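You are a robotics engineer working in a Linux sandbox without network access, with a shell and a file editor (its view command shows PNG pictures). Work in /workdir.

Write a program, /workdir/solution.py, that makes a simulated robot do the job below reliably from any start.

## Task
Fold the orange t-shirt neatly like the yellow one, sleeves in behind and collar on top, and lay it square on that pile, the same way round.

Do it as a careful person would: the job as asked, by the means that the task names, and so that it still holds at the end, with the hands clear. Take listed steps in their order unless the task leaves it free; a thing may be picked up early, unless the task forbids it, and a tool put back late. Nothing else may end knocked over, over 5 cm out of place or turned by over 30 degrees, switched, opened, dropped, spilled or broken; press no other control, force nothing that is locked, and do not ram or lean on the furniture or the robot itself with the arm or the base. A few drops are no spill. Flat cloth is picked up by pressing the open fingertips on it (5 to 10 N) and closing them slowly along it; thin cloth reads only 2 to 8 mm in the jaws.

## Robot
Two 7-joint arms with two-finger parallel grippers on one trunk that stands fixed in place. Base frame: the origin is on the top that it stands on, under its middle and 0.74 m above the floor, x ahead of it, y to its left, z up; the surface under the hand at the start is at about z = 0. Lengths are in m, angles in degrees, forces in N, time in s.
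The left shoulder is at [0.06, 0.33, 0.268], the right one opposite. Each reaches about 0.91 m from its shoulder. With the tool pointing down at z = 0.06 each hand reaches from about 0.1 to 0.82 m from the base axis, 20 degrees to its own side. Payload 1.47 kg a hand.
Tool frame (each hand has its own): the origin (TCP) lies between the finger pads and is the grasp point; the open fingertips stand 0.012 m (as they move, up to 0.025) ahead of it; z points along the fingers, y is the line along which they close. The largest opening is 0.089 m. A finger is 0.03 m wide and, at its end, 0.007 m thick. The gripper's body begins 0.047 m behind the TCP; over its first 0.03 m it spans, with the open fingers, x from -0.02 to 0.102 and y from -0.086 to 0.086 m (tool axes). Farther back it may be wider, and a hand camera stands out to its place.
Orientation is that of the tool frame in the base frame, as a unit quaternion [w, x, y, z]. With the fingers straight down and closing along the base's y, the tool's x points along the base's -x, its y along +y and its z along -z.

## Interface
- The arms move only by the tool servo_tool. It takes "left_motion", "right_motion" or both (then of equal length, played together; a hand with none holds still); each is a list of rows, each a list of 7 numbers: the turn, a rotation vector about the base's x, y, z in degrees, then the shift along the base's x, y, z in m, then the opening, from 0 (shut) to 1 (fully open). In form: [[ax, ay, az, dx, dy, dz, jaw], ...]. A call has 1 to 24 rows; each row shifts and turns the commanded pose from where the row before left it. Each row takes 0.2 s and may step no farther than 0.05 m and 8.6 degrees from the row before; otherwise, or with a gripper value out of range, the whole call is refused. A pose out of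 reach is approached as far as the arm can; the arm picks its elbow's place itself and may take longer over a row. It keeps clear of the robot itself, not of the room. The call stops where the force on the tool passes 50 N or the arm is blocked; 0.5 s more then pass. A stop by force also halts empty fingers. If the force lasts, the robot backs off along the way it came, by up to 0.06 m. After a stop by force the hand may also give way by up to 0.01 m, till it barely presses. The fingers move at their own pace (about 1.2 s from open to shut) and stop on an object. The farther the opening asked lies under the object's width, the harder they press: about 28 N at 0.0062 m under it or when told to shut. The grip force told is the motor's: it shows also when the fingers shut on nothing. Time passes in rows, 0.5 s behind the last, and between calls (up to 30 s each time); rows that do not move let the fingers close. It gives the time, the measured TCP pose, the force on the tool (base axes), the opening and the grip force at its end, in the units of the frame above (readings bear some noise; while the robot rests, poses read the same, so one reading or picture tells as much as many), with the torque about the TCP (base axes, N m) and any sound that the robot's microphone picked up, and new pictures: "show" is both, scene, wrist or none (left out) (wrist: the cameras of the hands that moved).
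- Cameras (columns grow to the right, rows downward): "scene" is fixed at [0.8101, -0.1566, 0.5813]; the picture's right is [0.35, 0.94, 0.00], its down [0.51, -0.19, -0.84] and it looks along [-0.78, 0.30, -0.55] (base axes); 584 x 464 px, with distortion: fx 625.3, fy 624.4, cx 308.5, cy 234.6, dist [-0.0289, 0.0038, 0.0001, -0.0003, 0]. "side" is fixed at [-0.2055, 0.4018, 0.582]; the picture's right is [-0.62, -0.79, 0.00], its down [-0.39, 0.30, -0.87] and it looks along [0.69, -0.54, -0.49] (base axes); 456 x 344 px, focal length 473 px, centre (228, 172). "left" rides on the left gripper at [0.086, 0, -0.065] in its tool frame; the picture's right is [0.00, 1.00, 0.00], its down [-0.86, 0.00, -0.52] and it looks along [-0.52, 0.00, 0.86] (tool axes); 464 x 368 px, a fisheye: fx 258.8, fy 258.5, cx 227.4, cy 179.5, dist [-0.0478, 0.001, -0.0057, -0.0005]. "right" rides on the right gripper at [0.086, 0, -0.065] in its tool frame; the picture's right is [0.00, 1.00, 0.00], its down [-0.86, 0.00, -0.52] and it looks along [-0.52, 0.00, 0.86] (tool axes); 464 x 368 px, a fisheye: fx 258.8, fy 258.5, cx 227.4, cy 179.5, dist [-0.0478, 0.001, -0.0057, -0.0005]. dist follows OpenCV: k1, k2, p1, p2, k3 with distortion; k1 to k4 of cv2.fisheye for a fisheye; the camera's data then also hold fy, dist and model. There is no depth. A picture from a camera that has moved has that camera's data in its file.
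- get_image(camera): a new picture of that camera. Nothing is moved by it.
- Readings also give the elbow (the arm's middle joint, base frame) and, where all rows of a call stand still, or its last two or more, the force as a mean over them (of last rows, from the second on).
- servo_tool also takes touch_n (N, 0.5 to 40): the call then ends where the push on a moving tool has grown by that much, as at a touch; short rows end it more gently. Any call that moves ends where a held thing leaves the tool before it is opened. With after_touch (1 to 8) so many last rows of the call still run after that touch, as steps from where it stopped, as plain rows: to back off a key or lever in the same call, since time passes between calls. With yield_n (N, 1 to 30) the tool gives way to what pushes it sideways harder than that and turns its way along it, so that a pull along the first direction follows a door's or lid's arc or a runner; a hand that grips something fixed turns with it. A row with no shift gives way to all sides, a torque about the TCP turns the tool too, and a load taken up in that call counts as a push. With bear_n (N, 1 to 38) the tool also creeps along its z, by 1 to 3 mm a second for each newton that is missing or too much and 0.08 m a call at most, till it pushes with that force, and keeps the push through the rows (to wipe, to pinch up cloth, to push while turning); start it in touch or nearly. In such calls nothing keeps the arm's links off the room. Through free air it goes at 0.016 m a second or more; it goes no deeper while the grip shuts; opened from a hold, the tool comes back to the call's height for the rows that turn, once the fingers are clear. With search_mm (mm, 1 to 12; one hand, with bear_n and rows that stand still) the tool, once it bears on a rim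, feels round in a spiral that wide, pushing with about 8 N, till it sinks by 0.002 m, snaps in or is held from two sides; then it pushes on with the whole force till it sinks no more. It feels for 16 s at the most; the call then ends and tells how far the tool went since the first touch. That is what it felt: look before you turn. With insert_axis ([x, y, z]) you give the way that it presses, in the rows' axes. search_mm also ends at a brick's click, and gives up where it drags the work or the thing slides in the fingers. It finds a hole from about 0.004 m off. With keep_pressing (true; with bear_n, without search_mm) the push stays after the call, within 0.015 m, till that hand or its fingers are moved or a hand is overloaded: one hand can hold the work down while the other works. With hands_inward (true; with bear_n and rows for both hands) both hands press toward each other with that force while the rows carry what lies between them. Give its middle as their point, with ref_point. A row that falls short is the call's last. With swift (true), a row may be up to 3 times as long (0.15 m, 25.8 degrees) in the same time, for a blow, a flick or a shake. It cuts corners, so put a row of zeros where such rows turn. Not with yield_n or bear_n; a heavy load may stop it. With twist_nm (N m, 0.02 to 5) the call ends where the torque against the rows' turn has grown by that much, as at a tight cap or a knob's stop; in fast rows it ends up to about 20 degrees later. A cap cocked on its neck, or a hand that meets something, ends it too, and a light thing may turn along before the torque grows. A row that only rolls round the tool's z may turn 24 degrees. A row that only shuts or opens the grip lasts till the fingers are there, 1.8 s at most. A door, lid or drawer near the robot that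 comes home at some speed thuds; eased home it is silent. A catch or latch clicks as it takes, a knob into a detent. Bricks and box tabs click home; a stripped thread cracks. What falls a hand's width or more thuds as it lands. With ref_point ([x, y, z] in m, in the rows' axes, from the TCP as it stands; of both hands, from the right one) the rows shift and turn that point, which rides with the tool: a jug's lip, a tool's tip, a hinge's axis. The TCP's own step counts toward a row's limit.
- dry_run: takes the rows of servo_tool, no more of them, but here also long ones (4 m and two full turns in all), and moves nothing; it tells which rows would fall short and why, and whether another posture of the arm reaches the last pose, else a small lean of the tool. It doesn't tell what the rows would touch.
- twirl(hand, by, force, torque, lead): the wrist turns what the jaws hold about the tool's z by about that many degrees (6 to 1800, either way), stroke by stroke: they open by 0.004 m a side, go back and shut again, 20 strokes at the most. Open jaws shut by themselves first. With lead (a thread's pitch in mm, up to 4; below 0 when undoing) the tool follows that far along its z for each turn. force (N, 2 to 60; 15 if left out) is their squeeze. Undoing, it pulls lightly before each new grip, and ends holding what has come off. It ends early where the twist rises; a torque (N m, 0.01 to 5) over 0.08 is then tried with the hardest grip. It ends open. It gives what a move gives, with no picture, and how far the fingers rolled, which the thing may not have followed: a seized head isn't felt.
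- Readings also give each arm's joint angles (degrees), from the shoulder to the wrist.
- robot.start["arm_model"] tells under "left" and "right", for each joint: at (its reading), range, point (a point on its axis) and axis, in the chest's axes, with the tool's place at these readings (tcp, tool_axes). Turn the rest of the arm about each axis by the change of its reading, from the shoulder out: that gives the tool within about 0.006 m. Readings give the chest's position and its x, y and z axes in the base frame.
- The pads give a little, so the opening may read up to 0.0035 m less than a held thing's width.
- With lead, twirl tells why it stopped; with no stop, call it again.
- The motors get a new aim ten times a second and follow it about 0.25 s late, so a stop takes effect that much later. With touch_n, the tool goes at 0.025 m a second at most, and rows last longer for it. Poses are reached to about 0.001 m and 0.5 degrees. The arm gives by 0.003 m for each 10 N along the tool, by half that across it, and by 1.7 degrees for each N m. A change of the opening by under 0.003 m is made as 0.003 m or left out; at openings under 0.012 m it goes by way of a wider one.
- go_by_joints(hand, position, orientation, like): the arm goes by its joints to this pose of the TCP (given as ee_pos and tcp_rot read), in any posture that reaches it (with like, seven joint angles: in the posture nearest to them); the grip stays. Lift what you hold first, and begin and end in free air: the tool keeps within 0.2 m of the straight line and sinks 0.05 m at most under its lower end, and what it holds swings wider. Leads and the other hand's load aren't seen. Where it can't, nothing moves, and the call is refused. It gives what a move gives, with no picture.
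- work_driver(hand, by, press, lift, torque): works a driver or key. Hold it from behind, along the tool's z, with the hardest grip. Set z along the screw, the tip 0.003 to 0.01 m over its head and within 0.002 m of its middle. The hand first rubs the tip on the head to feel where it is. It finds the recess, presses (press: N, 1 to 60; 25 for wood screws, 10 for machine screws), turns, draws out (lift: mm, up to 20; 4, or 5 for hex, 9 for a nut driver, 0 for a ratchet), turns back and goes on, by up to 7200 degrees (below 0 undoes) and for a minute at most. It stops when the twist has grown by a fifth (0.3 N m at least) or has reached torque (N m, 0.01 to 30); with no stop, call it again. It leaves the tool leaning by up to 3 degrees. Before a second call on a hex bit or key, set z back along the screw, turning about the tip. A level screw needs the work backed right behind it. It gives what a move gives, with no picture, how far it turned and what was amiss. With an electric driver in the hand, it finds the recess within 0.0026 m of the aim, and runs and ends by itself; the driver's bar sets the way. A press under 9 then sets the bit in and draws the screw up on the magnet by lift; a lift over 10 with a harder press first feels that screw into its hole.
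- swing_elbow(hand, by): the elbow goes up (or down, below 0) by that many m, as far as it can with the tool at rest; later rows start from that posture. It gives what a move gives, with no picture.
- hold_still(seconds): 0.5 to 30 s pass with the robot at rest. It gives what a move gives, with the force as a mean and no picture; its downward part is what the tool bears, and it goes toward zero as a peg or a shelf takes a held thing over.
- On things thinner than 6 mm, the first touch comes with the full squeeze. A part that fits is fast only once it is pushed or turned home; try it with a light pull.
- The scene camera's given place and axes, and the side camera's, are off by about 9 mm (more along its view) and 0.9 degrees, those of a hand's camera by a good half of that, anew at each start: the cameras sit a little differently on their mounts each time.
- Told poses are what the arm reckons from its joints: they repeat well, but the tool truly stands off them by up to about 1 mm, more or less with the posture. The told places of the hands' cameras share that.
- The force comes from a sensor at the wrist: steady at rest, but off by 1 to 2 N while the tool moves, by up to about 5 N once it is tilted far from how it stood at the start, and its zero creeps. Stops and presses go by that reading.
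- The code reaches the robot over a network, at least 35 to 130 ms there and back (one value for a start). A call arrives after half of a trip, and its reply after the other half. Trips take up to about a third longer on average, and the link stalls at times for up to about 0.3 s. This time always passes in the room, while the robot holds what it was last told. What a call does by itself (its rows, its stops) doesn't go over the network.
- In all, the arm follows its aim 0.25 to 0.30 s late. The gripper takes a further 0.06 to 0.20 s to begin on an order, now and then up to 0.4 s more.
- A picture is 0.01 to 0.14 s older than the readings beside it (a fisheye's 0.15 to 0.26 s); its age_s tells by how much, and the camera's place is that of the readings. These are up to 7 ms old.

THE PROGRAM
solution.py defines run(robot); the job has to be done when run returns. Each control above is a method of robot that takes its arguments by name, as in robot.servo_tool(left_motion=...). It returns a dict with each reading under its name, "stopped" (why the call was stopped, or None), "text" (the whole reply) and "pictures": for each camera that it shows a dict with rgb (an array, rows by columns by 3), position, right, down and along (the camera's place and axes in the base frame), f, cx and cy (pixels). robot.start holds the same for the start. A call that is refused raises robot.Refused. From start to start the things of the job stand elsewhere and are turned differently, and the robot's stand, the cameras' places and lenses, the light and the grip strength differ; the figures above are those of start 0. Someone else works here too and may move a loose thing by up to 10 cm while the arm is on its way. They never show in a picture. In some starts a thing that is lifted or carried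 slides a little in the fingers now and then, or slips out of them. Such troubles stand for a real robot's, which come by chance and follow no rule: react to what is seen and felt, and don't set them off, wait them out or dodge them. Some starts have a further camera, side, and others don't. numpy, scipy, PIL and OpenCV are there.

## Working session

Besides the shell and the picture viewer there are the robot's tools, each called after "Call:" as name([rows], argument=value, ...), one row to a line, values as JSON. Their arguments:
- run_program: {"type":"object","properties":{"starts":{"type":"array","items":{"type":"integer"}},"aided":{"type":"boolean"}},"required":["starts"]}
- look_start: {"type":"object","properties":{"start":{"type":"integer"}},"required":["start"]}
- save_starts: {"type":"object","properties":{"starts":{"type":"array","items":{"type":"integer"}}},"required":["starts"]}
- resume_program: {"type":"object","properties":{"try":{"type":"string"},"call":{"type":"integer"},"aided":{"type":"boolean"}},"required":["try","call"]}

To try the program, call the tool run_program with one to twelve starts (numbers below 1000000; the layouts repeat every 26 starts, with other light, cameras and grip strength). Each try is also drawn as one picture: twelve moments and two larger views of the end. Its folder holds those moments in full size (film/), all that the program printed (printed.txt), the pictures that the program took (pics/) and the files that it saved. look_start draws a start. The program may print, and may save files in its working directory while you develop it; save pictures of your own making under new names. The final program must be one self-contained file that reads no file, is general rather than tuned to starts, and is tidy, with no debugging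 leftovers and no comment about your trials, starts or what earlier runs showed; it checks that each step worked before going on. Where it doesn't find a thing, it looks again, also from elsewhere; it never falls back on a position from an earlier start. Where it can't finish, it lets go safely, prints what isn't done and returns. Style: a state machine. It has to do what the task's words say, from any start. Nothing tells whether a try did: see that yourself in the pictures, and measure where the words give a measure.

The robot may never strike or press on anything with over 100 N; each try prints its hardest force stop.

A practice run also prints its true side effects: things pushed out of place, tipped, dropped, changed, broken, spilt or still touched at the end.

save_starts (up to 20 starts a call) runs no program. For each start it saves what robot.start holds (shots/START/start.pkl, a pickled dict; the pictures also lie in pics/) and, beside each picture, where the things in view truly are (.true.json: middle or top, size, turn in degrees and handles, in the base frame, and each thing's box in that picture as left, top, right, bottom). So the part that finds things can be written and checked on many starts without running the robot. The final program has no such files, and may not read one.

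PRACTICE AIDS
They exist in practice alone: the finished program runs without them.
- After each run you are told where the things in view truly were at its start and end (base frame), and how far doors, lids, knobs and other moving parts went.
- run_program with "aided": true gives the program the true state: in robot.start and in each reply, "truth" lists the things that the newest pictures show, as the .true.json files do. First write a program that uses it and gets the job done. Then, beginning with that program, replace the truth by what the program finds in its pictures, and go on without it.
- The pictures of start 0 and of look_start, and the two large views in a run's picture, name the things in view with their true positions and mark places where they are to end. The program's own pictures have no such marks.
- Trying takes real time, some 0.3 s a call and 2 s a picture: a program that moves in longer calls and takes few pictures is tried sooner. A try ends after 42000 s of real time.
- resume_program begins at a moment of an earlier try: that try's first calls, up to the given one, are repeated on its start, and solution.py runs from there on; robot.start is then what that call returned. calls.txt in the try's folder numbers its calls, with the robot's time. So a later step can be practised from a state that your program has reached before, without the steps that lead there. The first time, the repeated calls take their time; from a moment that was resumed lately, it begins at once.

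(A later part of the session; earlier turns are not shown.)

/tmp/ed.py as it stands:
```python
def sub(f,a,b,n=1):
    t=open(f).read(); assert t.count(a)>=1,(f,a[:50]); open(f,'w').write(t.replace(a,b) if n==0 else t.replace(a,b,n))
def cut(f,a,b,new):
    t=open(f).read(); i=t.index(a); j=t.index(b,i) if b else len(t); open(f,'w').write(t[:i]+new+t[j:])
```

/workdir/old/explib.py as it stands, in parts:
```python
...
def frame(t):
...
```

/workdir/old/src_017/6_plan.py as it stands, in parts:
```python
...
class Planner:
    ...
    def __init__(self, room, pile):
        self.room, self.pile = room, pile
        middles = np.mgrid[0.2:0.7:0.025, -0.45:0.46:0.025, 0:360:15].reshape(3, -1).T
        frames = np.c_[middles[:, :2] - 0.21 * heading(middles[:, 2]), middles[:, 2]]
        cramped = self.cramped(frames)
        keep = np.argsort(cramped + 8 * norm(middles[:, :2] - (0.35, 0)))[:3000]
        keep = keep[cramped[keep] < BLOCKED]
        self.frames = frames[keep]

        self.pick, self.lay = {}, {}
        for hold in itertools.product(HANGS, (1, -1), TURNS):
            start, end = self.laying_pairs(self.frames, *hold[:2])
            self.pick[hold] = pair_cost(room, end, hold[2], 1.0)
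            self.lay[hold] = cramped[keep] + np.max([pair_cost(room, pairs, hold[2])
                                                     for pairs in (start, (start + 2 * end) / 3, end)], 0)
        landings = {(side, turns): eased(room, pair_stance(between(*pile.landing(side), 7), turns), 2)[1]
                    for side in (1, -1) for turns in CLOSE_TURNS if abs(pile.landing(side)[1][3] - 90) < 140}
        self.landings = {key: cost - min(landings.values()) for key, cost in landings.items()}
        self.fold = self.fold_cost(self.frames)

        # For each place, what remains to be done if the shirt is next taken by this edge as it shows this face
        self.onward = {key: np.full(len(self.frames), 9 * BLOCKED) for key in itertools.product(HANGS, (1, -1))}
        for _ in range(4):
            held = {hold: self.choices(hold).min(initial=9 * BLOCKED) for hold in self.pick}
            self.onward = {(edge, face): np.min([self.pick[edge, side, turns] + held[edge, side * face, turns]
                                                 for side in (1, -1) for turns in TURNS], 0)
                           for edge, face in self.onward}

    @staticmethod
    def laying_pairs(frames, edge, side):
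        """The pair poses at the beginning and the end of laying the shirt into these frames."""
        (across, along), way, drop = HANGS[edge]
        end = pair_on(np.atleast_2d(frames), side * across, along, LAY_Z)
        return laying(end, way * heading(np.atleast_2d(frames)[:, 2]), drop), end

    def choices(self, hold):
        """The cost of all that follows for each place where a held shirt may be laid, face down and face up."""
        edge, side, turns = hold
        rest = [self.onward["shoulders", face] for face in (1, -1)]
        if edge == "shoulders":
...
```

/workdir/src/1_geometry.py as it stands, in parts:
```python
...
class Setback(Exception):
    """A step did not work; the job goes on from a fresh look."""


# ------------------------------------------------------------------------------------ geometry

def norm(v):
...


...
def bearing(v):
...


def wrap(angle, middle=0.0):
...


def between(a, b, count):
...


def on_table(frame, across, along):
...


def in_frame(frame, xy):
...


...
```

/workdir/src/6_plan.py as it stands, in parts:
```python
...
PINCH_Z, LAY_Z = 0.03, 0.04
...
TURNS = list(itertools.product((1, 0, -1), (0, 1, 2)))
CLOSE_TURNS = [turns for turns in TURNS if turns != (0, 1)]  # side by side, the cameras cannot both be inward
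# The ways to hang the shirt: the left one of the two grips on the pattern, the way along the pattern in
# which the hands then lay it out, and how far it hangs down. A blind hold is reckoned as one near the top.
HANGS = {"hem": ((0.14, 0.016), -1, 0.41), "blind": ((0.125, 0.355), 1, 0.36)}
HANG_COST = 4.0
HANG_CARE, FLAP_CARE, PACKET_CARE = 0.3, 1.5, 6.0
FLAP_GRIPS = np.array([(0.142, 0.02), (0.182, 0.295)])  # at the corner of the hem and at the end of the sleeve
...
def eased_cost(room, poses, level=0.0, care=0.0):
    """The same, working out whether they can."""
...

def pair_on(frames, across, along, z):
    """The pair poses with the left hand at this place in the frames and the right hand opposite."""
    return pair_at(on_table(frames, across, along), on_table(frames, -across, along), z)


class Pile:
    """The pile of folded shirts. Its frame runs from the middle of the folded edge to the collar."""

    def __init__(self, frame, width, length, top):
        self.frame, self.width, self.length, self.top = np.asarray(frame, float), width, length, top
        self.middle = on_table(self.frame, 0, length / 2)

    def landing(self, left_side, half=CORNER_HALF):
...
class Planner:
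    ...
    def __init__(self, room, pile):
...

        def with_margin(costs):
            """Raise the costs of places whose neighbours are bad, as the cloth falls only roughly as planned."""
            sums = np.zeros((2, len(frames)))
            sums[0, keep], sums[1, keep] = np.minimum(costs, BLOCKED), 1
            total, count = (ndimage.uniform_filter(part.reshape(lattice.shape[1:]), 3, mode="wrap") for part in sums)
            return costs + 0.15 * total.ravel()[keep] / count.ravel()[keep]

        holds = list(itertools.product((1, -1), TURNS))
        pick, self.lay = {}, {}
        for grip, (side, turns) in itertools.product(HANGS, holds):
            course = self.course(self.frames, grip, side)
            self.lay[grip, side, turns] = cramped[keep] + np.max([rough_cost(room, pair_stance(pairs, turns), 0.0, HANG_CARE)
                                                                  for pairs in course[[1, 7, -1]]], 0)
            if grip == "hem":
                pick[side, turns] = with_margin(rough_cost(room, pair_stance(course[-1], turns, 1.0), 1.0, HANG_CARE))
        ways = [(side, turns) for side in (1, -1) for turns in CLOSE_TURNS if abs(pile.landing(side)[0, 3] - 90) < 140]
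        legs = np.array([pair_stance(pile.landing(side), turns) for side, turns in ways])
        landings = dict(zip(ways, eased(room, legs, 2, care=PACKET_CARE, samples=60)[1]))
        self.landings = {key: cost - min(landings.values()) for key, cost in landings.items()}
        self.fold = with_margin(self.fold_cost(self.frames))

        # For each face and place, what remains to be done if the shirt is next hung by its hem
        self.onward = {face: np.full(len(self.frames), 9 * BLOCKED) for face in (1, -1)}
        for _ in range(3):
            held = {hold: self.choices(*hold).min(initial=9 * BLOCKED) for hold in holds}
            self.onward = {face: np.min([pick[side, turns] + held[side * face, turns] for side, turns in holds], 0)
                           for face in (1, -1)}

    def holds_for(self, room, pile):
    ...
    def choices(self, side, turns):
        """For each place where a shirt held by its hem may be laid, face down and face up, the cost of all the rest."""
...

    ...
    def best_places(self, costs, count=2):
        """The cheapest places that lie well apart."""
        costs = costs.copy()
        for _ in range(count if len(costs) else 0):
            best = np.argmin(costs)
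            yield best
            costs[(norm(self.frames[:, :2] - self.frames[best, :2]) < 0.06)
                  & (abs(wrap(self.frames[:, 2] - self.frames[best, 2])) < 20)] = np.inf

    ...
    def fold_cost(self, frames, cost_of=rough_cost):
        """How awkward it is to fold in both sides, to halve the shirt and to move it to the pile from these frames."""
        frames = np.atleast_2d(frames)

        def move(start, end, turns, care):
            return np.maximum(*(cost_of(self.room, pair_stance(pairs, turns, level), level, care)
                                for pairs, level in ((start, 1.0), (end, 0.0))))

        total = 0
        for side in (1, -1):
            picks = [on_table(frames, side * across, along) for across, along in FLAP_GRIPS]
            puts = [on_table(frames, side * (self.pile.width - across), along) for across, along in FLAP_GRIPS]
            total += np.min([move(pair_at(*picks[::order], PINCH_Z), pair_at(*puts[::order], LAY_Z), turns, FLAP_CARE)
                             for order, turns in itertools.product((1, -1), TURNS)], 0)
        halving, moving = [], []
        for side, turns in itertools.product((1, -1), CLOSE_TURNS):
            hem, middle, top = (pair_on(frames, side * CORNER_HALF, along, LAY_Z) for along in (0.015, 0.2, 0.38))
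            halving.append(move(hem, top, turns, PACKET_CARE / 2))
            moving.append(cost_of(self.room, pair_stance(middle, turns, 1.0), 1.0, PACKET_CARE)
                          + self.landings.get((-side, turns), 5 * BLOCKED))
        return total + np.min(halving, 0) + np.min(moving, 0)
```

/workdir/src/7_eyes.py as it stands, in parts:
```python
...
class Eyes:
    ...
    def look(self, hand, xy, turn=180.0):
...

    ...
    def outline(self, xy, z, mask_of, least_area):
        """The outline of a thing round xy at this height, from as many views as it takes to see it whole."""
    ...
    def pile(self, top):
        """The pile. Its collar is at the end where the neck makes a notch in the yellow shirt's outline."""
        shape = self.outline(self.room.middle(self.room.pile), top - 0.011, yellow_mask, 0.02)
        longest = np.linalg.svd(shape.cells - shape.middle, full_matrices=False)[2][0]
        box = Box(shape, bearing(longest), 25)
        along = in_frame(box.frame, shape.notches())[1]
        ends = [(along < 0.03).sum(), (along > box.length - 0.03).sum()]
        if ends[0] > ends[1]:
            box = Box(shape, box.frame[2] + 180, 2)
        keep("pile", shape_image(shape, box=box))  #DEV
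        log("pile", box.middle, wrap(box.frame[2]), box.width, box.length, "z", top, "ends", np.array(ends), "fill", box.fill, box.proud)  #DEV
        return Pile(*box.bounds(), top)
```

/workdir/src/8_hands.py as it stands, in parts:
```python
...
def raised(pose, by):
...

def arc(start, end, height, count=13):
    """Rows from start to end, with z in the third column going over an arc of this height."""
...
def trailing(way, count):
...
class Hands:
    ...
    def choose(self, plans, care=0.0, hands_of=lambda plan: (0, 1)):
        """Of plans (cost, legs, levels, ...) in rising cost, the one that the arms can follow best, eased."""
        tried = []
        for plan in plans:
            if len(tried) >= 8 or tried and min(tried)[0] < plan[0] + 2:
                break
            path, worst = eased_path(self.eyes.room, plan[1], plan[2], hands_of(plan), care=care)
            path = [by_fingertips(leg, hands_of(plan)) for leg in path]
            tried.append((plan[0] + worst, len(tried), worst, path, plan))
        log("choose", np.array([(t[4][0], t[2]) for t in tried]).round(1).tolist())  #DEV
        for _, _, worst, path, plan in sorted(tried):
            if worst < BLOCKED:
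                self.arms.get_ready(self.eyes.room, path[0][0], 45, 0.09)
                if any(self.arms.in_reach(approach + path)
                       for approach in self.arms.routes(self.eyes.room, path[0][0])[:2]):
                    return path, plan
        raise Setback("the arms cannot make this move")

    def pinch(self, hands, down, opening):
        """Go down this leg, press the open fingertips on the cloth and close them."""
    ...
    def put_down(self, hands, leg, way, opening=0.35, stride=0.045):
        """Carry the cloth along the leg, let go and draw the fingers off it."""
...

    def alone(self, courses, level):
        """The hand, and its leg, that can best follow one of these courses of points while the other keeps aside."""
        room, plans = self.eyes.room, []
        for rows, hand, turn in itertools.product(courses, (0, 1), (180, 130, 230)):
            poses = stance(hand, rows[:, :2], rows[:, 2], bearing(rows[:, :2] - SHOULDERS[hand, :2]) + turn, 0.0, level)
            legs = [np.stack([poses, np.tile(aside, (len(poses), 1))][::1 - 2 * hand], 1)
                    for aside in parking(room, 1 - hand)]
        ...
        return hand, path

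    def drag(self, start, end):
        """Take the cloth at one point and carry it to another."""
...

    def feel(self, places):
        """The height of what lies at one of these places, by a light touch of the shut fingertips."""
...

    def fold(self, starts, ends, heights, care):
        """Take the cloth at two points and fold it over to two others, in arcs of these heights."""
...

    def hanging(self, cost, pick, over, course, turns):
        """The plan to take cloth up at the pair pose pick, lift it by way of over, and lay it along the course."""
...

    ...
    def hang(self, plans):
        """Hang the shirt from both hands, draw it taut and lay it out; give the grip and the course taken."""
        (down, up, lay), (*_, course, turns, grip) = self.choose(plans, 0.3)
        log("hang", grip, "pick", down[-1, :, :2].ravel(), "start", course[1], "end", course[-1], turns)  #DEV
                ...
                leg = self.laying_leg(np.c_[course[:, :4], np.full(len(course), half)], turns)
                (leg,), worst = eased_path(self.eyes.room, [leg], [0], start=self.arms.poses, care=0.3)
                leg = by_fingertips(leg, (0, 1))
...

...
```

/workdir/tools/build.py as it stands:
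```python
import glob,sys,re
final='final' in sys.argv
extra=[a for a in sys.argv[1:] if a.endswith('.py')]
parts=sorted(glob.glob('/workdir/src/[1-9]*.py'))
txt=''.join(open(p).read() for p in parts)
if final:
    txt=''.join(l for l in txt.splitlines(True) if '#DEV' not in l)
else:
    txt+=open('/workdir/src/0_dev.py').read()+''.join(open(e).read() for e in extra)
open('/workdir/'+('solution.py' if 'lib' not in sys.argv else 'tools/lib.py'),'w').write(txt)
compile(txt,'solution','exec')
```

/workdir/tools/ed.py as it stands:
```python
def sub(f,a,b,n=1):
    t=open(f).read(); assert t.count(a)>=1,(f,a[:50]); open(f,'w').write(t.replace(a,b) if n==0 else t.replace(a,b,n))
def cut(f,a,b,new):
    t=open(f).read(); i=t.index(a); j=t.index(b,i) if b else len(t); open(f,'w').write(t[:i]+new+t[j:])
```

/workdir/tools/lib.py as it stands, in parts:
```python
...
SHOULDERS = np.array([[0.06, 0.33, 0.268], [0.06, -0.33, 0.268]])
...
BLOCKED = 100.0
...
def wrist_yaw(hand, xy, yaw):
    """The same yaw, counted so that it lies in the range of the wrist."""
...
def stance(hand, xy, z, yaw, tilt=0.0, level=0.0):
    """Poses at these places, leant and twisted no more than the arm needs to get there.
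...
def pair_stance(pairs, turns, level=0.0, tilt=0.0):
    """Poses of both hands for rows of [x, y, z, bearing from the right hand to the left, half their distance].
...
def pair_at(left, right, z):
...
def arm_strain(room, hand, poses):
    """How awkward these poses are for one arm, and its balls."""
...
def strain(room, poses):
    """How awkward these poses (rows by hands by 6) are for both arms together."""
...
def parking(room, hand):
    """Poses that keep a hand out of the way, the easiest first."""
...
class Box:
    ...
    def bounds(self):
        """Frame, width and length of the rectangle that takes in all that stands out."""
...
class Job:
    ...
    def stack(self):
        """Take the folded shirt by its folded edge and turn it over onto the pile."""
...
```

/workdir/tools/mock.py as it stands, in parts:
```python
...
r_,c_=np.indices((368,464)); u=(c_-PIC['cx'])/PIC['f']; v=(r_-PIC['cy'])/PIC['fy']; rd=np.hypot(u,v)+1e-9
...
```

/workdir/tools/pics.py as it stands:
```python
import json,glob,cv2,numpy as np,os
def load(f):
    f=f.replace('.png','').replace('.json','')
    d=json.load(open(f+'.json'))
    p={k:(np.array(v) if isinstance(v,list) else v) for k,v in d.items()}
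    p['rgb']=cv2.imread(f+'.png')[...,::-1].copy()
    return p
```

```bash
cd /workdir && ls /tmp/world*.pkl | wc -l; python tools/build.py lib && (timeout 500 python /tmp/bind2.py 1 14 19 4 & timeout 500 python /tmp/bind2.py 21 22 5 20; wait); cat tools/mock.py | head -90
```

```text
23
1  | two 0 165 [0.39, 0.23, 0.0] | any 13 37 [0.66, 0.12, 120.0] | two_free 0 160 [0.58, 0.28, 255.0] | any_free 23 33 [0.5, 0.43, 300.0] 13s
21  | two 7 31 [0.48, 0.15, 195.0] | any 7 31 [0.48, 0.15, 195.0] | two_free 15 27 [0.17, 0.05, 30.0] | any_free 17 27 [0.17, 0.05, 30.0] 18s
14  | two 2 31 [0.07, -0.0, 15.0] | any 2 31 [0.07, -0.0, 15.0] | two_free 2 26 [0.07, -0.0, 15.0] | any_free 2 26 [0.07, -0.0, 15.0] 7s
22  | two 0 439 [0.6, 0.1, 105.0] | any 1 53 [0.6, 0.1, 105.0] | two_free 0 427 [0.4, 0.28, 345.0] | any_free 1 53 [0.6, 0.1, 105.0] 15s
19  | two 10 29 [0.14, 0.21, 300.0] | any 10 29 [0.14, 0.21, 300.0] | two_free 21 21 [0.14, 0.21, 300.0] | any_free 21 21 [0.14, 0.21, 300.0] 18s
5  | two 39 26 [0.62, 0.02, 225.0] | any 58 21 [0.58, 0.22, 165.0] | two_free 88 15 [0.32, -0.04, 330.0] | any_free 164 15 [0.32, -0.04, 330.0] 10s
4  | two 200 6 [0.46, 0.23, 240.0] | any 200 6 [0.46, 0.23, 240.0] | two_free 200 4 [0.3, -0.03, 60.0] | any_free 200 4 [0.3, -0.03, 60.0] 7s
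20  | two 80 14 [0.42, 0.3, 225.0] | any 80 14 [0.42, 0.3, 225.0] | two_free 118 9 [0.12, 0.02, 30.0] | any_free 129 9 [0.12, 0.02, 30.0] 13s
"""kinematic mock with an ideal cloth: python tools/mock.py layouts..."""
import sys,os,time,traceback; sys.path.insert(0,'/workdir/tools')
import lib; from lib import *
from world import world
from pics import load
import glob,pickle
D='/tmp/mock/'+(sys.argv[1] if len(sys.argv)>1 else 'x'); os.makedirs(D,exist_ok=True); os.chdir(D)
G=Grid((-0.4,-1.2),(1.3,1.2),0.002)
PIC=load('/workdir/runs/005_start0/pics/002_left')
r_,c_=np.indices((368,464)); u=(c_-PIC['cx'])/PIC['f']; v=(r_-PIC['cy'])/PIC['fy']; rd=np.hypot(u,v)+1e-9
th=np.linspace(0,1.4,300); T=np.interp(rd,th*np.polyval([*PIC['dist'][::-1],1],th**2),th)
RAY=np.dstack([u/rd*np.sin(T),v/rd*np.sin(T),np.cos(T)])
def poly(im,xy,col): cv2.fillPoly(im,[np.round((xy-G.low)/G.cell)[:,::-1].astype(np.int32)],col)
class Mock:
    class Refused(Exception): pass
    def __init__(s,k):
        s.room,s.pile=world(k); st=pickle.load(open(f'/workdir/shots/{k}/start.pkl','rb'))
        s.pos=[np.array(st[h+'_ee_pos'],float) for h in HANDS]; s.rot=[Rotation.from_quat(np.roll(st[h+'_tcp_rot'],-1)) for h in HANDS]
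        s.j=[st[h+'_joint angles'][-1] for h in HANDS]; s.w=[.089,.089]; s.t=0; s.start=s.reply(); R=s.room
        s.base=np.zeros((*G.xy.shape[:2],3),np.uint8); s.base[:]=(120,140,155)
        s.base[(R.grid.read(R.floor,G.xy)<0)&(R.grid.read(R.low,G.xy)>0)]=(150,140,120); s.base[(abs(G.xy[...,1])>.89)|(G.xy[...,0]>.94)|(G.xy[...,0]<-.1)]=(150,140,120)
        P=s.pile; w=P.width/2; L=P.length
        s.base[R.grid.read(R.low,G.xy)<-.004]=(220,220,220)
        poly(s.base,on_table(P.frame,np.array([w,w,.05,0,-.05,-w,-w]),np.array([0,L-.016,L,L-.015,L,L-.016,0])),(200,170,70))
        s.heap=R.grid.read(R.shirt.astype(float),G.xy)>.5; s.shirt=None; s.worst=0
    def reply(s,**k):
        d={'stopped':None,'text':'every row is in reach','time_s':s.t,**k}
        for i,h in enumerate(HANDS):
            d.update({h+'_ee_pos':s.pos[i].copy(),h+'_tcp_rot':np.roll(s.rot[i].as_quat(),1),h+'_grip_width':s.w[i],h+'_elbow':s.elbow(i),h+'_contact_force':[0,0,0],h+'_joint angles':[0,0,0,0,0,0,s.j[i]]})
        return d
    def servo_tool(s,swift=False,touch_n=None,bear_n=None,**k):
        for i,h in enumerate(HANDS):
            rows=k.get(h+'_motion',[])
            assert len(rows)<=24
            for r in rows[:2] if touch_n else rows:
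                assert norm(np.array(r[3:6]))<=(.15 if swift else .05) and norm(np.array(r[:3]))<=(25.8 if swift else 8.6) and 0<=r[6]<=1,r
                s.pos[i]=s.pos[i]+r[3:6]; s.rot[i]=Rotation.from_rotvec(r[:3],degrees=True)*s.rot[i]; s.w[i]=max(r[6]*.089,.004)
                s.j[i]=wrap((1-2*i)*(bearing(-s.rot[i].apply([1,0,0]))-bearing(s.pos[i][:2]-SHOULDERS[i,:2])-180),s.j[i])
        s.t+=.5+.2*max(len(k.get(h+'_motion',[])) for h in HANDS)
        return s.reply(stopped='touch' if touch_n else None)
    def elbow(s,i):
        a=s.rot[i].apply([0,0,1]); return arm_balls(i,np.array([[*s.pos[i],0,*(unit(a[:2])*np.degrees(np.arccos(min(-a[2],1))))]]))[0][0,-2]
    def go_by_joints(s,hand,position,orientation,like):
        i=HANDS.index(hand); s.pos[i]=np.array(position); s.rot[i]=Rotation.from_quat(np.roll(orientation,-1)); s.j[i]=like[-1]; s.t+=2; return s.reply()
    def hold_still(s,**k): return s.reply()
    def dry_run(s,**k): return s.reply()
    def get_image(s,camera):
        i=HANDS.index(camera); A=s.rot[i].apply([[0,1,0],[-.857,0,-.515],[-.515,0,.857]]); e=s.pos[i]+s.rot[i].apply(EYE_PLACE)
        im=s.base.copy()
        if s.shirt is None: im[s.heap]=(200,110,60)
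        else:
            poly(im,s.shirt,(200,110,60))
            if s.green is not None: poly(im,s.green,(60,100,60))
        d=RAY@A; xy=e[:2]+d[...,:2]*((.012-e[2])/np.minimum(d[...,2],-.01))[...,None]; ix=((xy-G.low)/G.cell).astype(np.float32)
        return s.reply(pictures={camera:{**PIC,'rgb':cv2.remap(im,ix[...,1],ix[...,0],1),'position':e,'right':A[0],'down':A[1],'along':A[2]}})
FLAT=[(.156,0),(.156,.235),(.195,.25),(.2,.3),(.17,.35),(.14,.372),(.061,.403),(.05,.42),(.03,.409)]
def sym(l,r=None): return np.array(l+[(-a,b) for a,b in (r or l)[::-1]])
STRIP=[(.094,0),(.094,.39)]+FLAT[-3:]
def trial(k,face0=1):
    m=Mock(k); j=Job(m); ev=[]; st={'face':face0,'n':0}
    hang=j.hands.hang
    def put(frame,pts,green=False):
        m.shirt=on_table(frame,*pts.T); m.green=on_table(frame,np.array([.05,.05,-.05,-.05]),np.array([.2,.26,.26,.2])) if green else None
    def h(plans,**kw):
        ch=j.hands.choose; got={}
        def c(*a):
            r=ch(*a); got['p']=r; return r
        j.hands.choose=c
        try: name,course=hang(plans); s,e=course[[0,-1]]
        finally: j.hands.choose=ch
        worst=strain(j.eyes.room,np.concatenate(got['p'][0])).max()
        way=bearing(e[:2]-s[:2]); ev.append(f'{name[0]}{e[3]:.0f}:{worst:.0f}')
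        pk=got['p'][0][0][-1]; st['n']+=1
        if st['n']>1:
            w0=pk[:,:2].mean(0)-m.shirt.mean(0); cr=lambda a,b:np.sign(a[0]*b[1]-a[1]*b[0])
            st['face']*=cr(w0,pk[0,:2]-pk[1,:2])*cr(heading(way),heading(e[3]))
        if st['n']==1: put([*e[:2],way+180],np.array([(.15,0),(.17,.33),(-.11,.38),(-.13,0)]),st['face']<0); return name,course
        fr=[*(e[:2]+.016*heading(way)),way+180] if name=='hem' else [*(e[:2]-.355*heading(way)),way]
        put(np.array(fr),sym(FLAT),st['face']<0); return name,course
    j.hands.hang=h
    carry=j.hands.carry; feel=j.hands.feel
    def ca(plans):
        ch=j.hands.choose; got={}
        def c(*a):
            r=ch(*a); got['p']=r; return r
        j.hands.choose=c
        try: carry(plans)
        finally: j.hands.choose=ch
        P=np.concatenate(got['p'][0]); ev.append('p:%.0f/%.1f'%(strain(j.eyes.room,P).max(),distortion(P).max())); put(m.pile.frame,sym([(.094,0),(.094,.229)]))
    j.hands.carry=ca; j.hands.feel=lambda p:(feel(p),.042)[1]
```

```bash
cd /workdir && python tools/zoom.py 020 'result' 258 0.17 55 60 61 52 59 54 && grep -h -A0 -E '^(result|pile|packet|strip)' runs/020_start{55,60,61}/log.txt | cut -c1-150 | awk '!s[$0]++' | grep -v '^pile' ; ls runs/020_start55 runs/020_start55/film | head -60 | tr '\n' ' '
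```

```text
--
strip [  0.533   0.11  194.332] 0.175 0.425 0.995 [0.014 0.004 0.004 0.006] extents [[72, 74, 76, 78, 78, 80, 82], [99, 102, 105, 105, 99, 94, 97]]
packet [  0.323   0.053 193.332] 0.177 0.213 1.003 [0.011 0.006 0.002 0.006]
result [ 0.002 -0.001] -1.0 0.167 0.205 1.006 [0.011 0.004 0.003 0.008]
result [-0.001  0.015] 0.0 0.195 0.207 0.994 [0.009 0.013 0.004 0.005]
strip [  0.488   0.246 239.306] 0.182 0.414 0.986 [0.015 0.005 0.004 0.005] extents [[67, 76, 80, 86, 89, 92, 94], [97, 102, 103, 100, 99, 100, 99]]
packet [  0.373   0.055 240.806] 0.191 0.213 0.979 [0.008 0.004 0.006 0.003]
result [-0.01   0.006] 0.5 0.178 0.191 1.0 [0.011 0.006 0.01  0.005]
result [0.004 0.006] 2.0 0.191 0.209 0.989 [0.005 0.004 0.005 0.007]
strip [ 0.346 -0.172 91.243] 0.183 0.424 0.994 [0.013 0.007 0.005 0.003] extents [[79, 80, 84, 87, 86, 91, 90], [95, 98, 100, 101, 100, 100, 102]]
packet [ 0.343  0.054 90.743] 0.193 0.203 0.983 [0.008 0.005 0.003 0.002]
result [-0.008  0.002] 2.5 0.197 0.207 0.995 [0.008 0.006 0.008 0.01 ]
result [0.002 0.015] -1.5 0.204 0.207 0.991 [0.004 0.005 0.006 0.009]
runs/020_start55: calls.txt film film.png k01_room.png k02_room.png k03_room.png k04_pile.png k05_look.png k06_room.png k07_pile.png k08_look.png k09_room.png k10_pile.png k11_look.png k12_room.png k13_pile.png k14_look.png k15_flap.png k16_flap.png k17_strip.png k18_room.png k19_pile.png k20_packet.png k21_result.png k22_result.png log.txt pics printed.txt s05_look.pkl s08_look.pkl s11_look.pkl s14_look.pkl s15_flap.pkl s16_flap.pkl s17_strip.pkl s20_packet.pkl s21_result.pkl s22_result.pkl solution.py  runs/020_start55/film: 00_0s.png 01_22s.png 02_46s.png 03_66s.png 04_96s.png 05_124s.png 06_159s.png 07_206s.png 08_260s.png 09_310s.png 10_386s.png 11_470s.png 
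```

View /workdir/view/a.png

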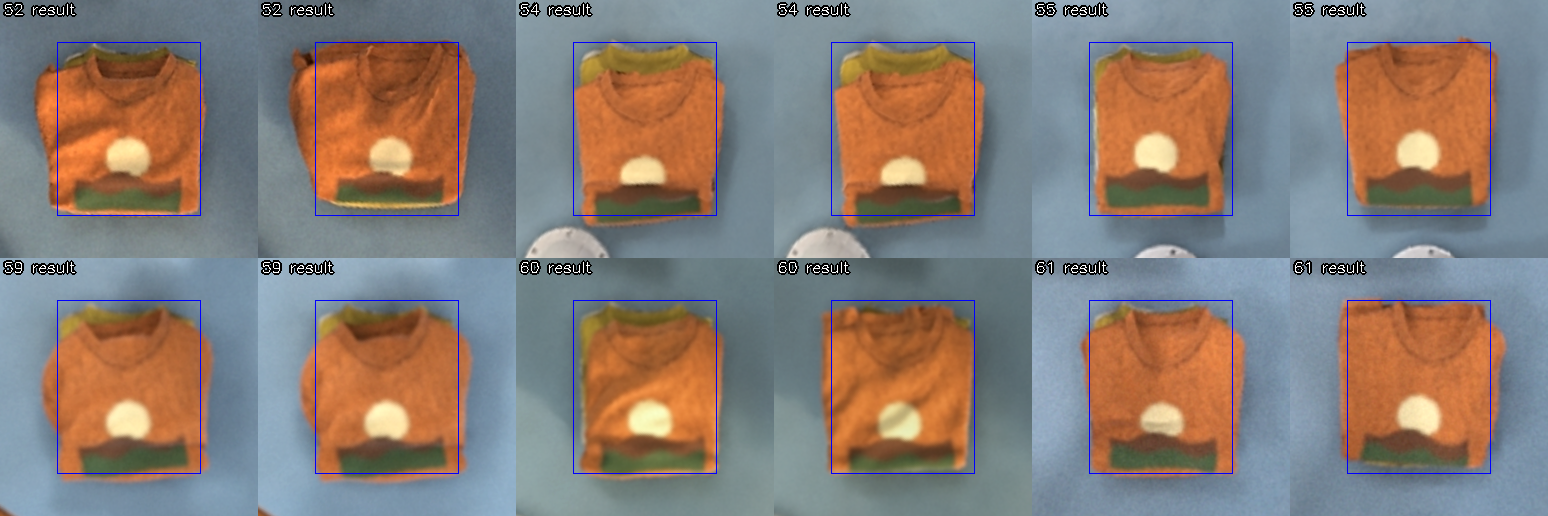

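```bash
cd /workdir && cp -r src old/src_021 && cat > /tmp/e22.py <<'EOF'
import sys; sys.path.insert(0,'tools')
from ed import *
P='src/6_plan.py'
sub(P,"HANG_COST = 4.0\n","HANG_COST, ONE_HAND_COST = 4.0, 10.0\n")
sub(P,"""        self.fold = with_margin(self.fold_cost(self.frames))

        # For each face and place, what remains to be done if the shirt is next hung by its hem
        self.onward = {face: np.full(len(self.frames), 9 * BLOCKED) for face in (1, -1)}
        for _ in range(3):
            held = {hold: self.choices(*hold).min(initial=9 * BLOCKED) for hold in holds}
            self.onward = {face: np.min([pick[side, turns] + held[side * face, turns] for side, turns in holds], 0)
                           for face in (1, -1)}
""","""        fold = self.fold_cost(self.frames)
        order = np.argsort(fold + np.min([self.lay["hem", side, turns] for side, turns in HOLDS], 0))
        fold[order[:200]] = self.fold_cost(self.frames[order[:200]], eased_cost)
        self.fold = with_margin(fold)
        self.fold[order[200:]] += BLOCKED
        self.onward, self.shunned = {}, []
        self.look_ahead()

    def look_ahead(self):
        \"\"\"Work out, for each face and place, what remains to be done if the shirt is next hung by its hem.\"\"\"
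        self.onward = {face: np.full(len(self.frames), 9 * BLOCKED) for face in (1, -1)}
        for _ in range(3):
            held = {hold: self.choices(*hold).min(initial=9 * BLOCKED) for hold in HOLDS}
            self.onward = {face: np.min([self.pick[side, turns] + held[side * face, turns] for side, turns in HOLDS], 0)
                           for face in (1, -1)}

    def shun(self, frame):
        \"\"\"Make places like this one dearer, as the shirt could not be folded there.\"\"\"
        self.fold = self.fold + 15 * alike(self.frames, frame, 0.04, 12) + 10 * alike(self.frames, frame, 0.08, 25)
        self.look_ahead()
""")
sub(P,"self.onward, self.shunned = {}, []","self.onward = {}")
sub(P,"""        holds = list(itertools.product((1, -1), TURNS))
        pick, self.lay = {}, {}
        for grip, (side, turns) in itertools.product(HANGS, holds):""","""        self.pick, self.lay = {}, {}
        for grip, (side, turns) in itertools.product(HANGS, HOLDS):""")
sub(P,"                pick[side, turns] = with_margin","                self.pick[side, turns] = with_margin")
sub(P,"# The ways to hang the shirt","HOLDS = list(itertools.product((1, -1), TURNS))\n# The ways to hang the shirt")
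sub(P,"""            costs[(norm(self.frames[:, :2] - self.frames[best, :2]) < 0.06)
                  & (abs(wrap(self.frames[:, 2] - self.frames[best, 2])) < 20)] = np.inf""","""            costs[alike(self.frames, self.frames[best], 0.06, 20)] = np.inf""")
sub(P,"def pair_on(",'''def lone_cost(room, pick, put, closing):
    """How awkward it is for the better hand to take cloth at pick and put it down, its jaws closing along that bearing."""
    return np.min([np.maximum(*(arm_strain(room, hand, stance(hand, xy, z, wrist_yaw(hand, pick, closing + turn), 0.0, level))[0]
                                for xy, z, level in ((pick, PINCH_Z, 1.0), (put, LAY_Z, 0.0))))
                   for hand, turn in itertools.product((0, 1), (90, -90))], 0)


def alike(frames, frame, distance, angle):
    return (norm(frames[:, :2] - frame[:2]) < distance) & (abs(wrap(frames[:, 2] - frame[2])) < angle)


def pair_on(''')
sub(P,"""            total += np.min([move(pair_at(*picks[::order], PINCH_Z), pair_at(*puts[::order], LAY_Z), turns, FLAP_CARE)
                             for order, turns in itertools.product((1, -1), TURNS)], 0)
""","""            together = np.min([move(pair_at(*picks[::order], PINCH_Z), pair_at(*puts[::order], LAY_Z), turns, FLAP_CARE)
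                               for order, turns in HOLDS], 0)
            singly = sum(lone_cost(self.room, pick, put, frames[:, 2] + 90) for pick, put in zip(picks, puts))
            total += np.minimum(together, ONE_HAND_COST + singly)
""")
sub(P,'''    def __init__(self, frame, width, length, top):
        self.frame, self.width, self.length, self.top = np.asarray(frame, float), width, length, top
        self.middle = on_table(self.frame, 0, length / 2)
''','''    def __init__(self, box, top):
        self.box, self.top = box, top
        self.frame, self.width, self.length = box.bounds()
        self.middle = on_table(self.frame, 0, self.length / 2)

    def outside(self, xy):
        """How far places lie outside the pile's outline."""
        across, along = in_frame(self.frame, xy)
        return np.maximum(abs(across) - self.width / 2, abs(along - self.length / 2) - self.length / 2)
''')

H='src/8_hands.py'
cut(H,"    def alone(","    def drag(",'''    def alone(self, courses, level, closing=None, tilt=0.0):
        """The hand, and its legs, that can best follow one of these courses of points while the other keeps aside."""
        room, plans = self.eyes.room, []
        for rows, hand in itertools.product(courses, (0, 1)):
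            outward = bearing(rows[:, :2] - SHOULDERS[hand, :2])
            for yaw in ([outward + turn for turn in (180, 130, 230)] if closing is None
                        else [wrist_yaw(hand, rows[0, :2], closing + turn) for turn in (90, -90)]):
                poses = stance(hand, rows[:, :2], rows[:, 2], yaw, tilt, level)
                legs = [np.stack([poses, np.tile(aside, (len(poses), 1))][::1 - 2 * hand], 1)
                        for aside in parking(room, 1 - hand)]
                costs = [strain(room, leg).max() for leg in legs]
                leg = legs[np.argmin(np.round(costs))]
                plans.append((min(costs) / BLOCKED, [leg[:3], leg[3:]], [1, level[3:]], hand))
        path, (*_, hand) = self.choose(sorted(plans, key=lambda plan: plan[0]), hands_of=lambda plan: plan[3:])
        return hand, path

''')
cut(H,"    def drag(","    def feel(",'''    def drag(self, moves, folding=False):
        """Take the cloth with one hand and carry it over an arc, by one of these moves (start, end, height)."""
        courses = [np.r_[between(raised(start, 0.05), start, 3), arc(start, end, height)] for start, end, height in moves]
        way, count = (moves[0][1] - moves[0][0])[:2], len(courses[0]) - 3
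        hand, (down, over) = self.alone(courses, np.r_[1, 1, 1, np.linspace(1, 0, count)], bearing(way) if folding else None,
                                        np.r_[np.zeros((3, 2)), trailing(way, count)])
        self.pinch((hand,), down, 0.4)
        self.put_down((hand,), over, way, stride=0.03)

''')
cut(H,"    def fold(","    def hanging(",'''    def fold(self, options, care):
        """Take the cloth with both hands and fold it over, by one of these options: a doubt and two moves."""
        room, plans = self.eyes.room, []
        way = sum(end - start for start, end, _ in options[0][1])[:2]
        for (doubt, moves), (order, turns) in itertools.product(options, HOLDS):
            points = np.stack([arc(*move) for move in moves[::order]], 1)
            level = np.linspace(1, 0, len(points))
            over = pair_at(points[:, 0, :2], points[:, 1, :2], 0.0)
            over[:, 2], over[:, 3] = points[..., 2].mean(1), wrap(over[:, 3], over[0, 3])
            legs = [pair_stance(between(raised(over[0], 0.05), over[0], 3), turns, 1.0),
                    pair_stance(over, turns, level, trailing(way, len(over)))]
            legs[1][..., 2] = points[..., 2]
            legs[0][..., 2] += legs[1][0, :, 2] - over[0, 2]
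            rank = max(eased_cost(room, legs[1][[row]], level[row], care)[0] for row in (0, -1))
            plans.append((rank + doubt, (doubt, legs, [1, level])))
        (down, over), _ = self.choose([plan for rank, plan in sorted(plans, key=lambda plan: plan[0])], care)
        self.pinch((0, 1), down, 0.4)
        self.put_down((0, 1), over, way, stride=0.03)

''')
sub(H,"self.choose(plans, 0.3)","self.choose(plans, HANG_CARE)")
sub(H,"start=self.arms.poses, care=0.3)","start=self.arms.poses, care=HANG_CARE)")
sub(H,'raise Setback("the arms cannot make this move")','raise OutOfReach("the arms cannot make this move")')
sub('src/1_geometry.py','''# ------------------------------------------------------------------------------------ geometry''','''class OutOfReach(Setback):
    """The arms cannot make a move; nothing has been touched."""


# ------------------------------------------------------------------------------------ geometry''')
sub('src/1_geometry.py','''fresh look."""


class OutOfReach''','''fresh look."""


class OutOfReach''')
E='src/7_eyes.py'
sub(E,"return Pile(*box.bounds(), top)","return Pile(box, top)")
EOF
python /tmp/e22.py; sed -n 90,140p tools/mock.py; cat tools/world.py | head -40; cat tools/mocks.sh
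```

```text
    j.hands.carry=ca; j.hands.feel=lambda p:(feel(p),.042)[1]
    f2=j.hands.fold
    def two(*a,**kw):
        ch=j.hands.choose; got={}
        def c(*a):
            r=ch(*a); got['p']=r; return r
        j.hands.choose=c
        try: f2(*a,**kw)
        finally: j.hands.choose=ch
        n=len(j.folded); ev.append('%s:%.0f'%('ffh'[n],strain(j.eyes.room,np.concatenate(got['p'][0])).max()))
        put(j.fit.frame,[sym(STRIP,FLAT),sym(STRIP),sym([(.094,.2)]+STRIP[1:])][n])
    j.hands.fold=two
    lg=lib.log
    def l(*a):
        if a[0]=='SETBACK': ev.append('!'+str(a[1])[:12])
        if a[0]=='STATE': ev.append('|') if a[1]=='check' else 0
        lg(*a)
    lib.log=l; lib.MOST_SETBACKS=1; lib.MOST_HANGS=6; t=time.time()
    try: j.run()
    except Exception: traceback.print_exc()
    lib.log=lg
    print(k,face0,'%.0fs sim %.0f'%(time.time()-t,m.t),*ev,flush=True)
if __name__=='__main__':
    if os.path.exists('log.txt'): os.remove('log.txt')
    for a in sys.argv[1:]: trial(int(a.strip('u')),-1 if 'u' in a else 1)
import sys,glob,json; sys.path.insert(0,'/workdir/tools')
from lib import *
from pics import load
from sheet import sheet
import pickle,time
def world(k):
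    d=glob.glob(f'/workdir/runs/00[56]_start{k}')[0]
    vs=[View(load(f)) for f in sorted(glob.glob(d+'/pics/002_[lr]*.png'))+sorted(glob.glob(d+'/pics/003_[lr]*.png'))]
    r=Room(vs)
    T={}
    for f in glob.glob(f'/workdir/shots/{k}/pics/*.true.json'):
        for t in json.load(open(f))['things']: T[t['name']]=t
    y=T['folded yellow t-shirt']; a=y['yaw']+90
    return r,Pile([*(np.array(y['centre'][:2])-.1145*heading(a)),a],.189,.229,.042)
if __name__=='__main__':
  ims=[];L=[]
  for k in ([int(a) for a in sys.argv[1:]] or range(23)):
    r,pile=world(k); t=time.time(); p=Planner(r,pile)
    land=min(p.landings.values())
    lay=np.min([c for h,c in p.lay.items() if h[0]=='shoulders'],0)
    tot=p.fold+lay; i=np.argmin(tot)
    print(k,'n',len(p.frames),'land %.1f'%land,'best fold %.1f lay %.1f foot %.1f'%(p.fold[i]-land,lay[i],p.foot[i]),'dir',p.frames[i,2],'ok',(tot<tot[i]+2).sum(),
      'again by class',[float(round(min((p.again[f]+p.foot)[np.cos(np.radians(p.frames[:,2]-a))>.9].min(initial=999),999),1)) for f,a in ((1,180),(1,0))],'t %.1f'%(time.time()-t))
    im=cv2.resize(room_image(r),None,fx=1,fy=1)
    cv2.polylines(im,[((on_table(p.frames[i],*np.array(BODY[:1]+SLEEVE+BODY[2:]+[(-a,b) for a,b in (BODY[:1]+SLEEVE+BODY[2:])[::-1]]).T)-r.grid.low)/.005)[:,::-1].astype(np.int32)],1,(0,0,255),1)
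    ims.append(im[:,40:320]);L.append(k)
  cv2.imwrite('/workdir/view/a.png',sheet(ims,6,260,L))
#!/bin/bash
cd /workdir; export OMP_NUM_THREADS=1 OPENBLAS_NUM_THREADS=1
echo "$@" | tr ' ' '\n' | xargs -P2 -n1 python tools/mock.py 2>&1 | cut -c1-220
```

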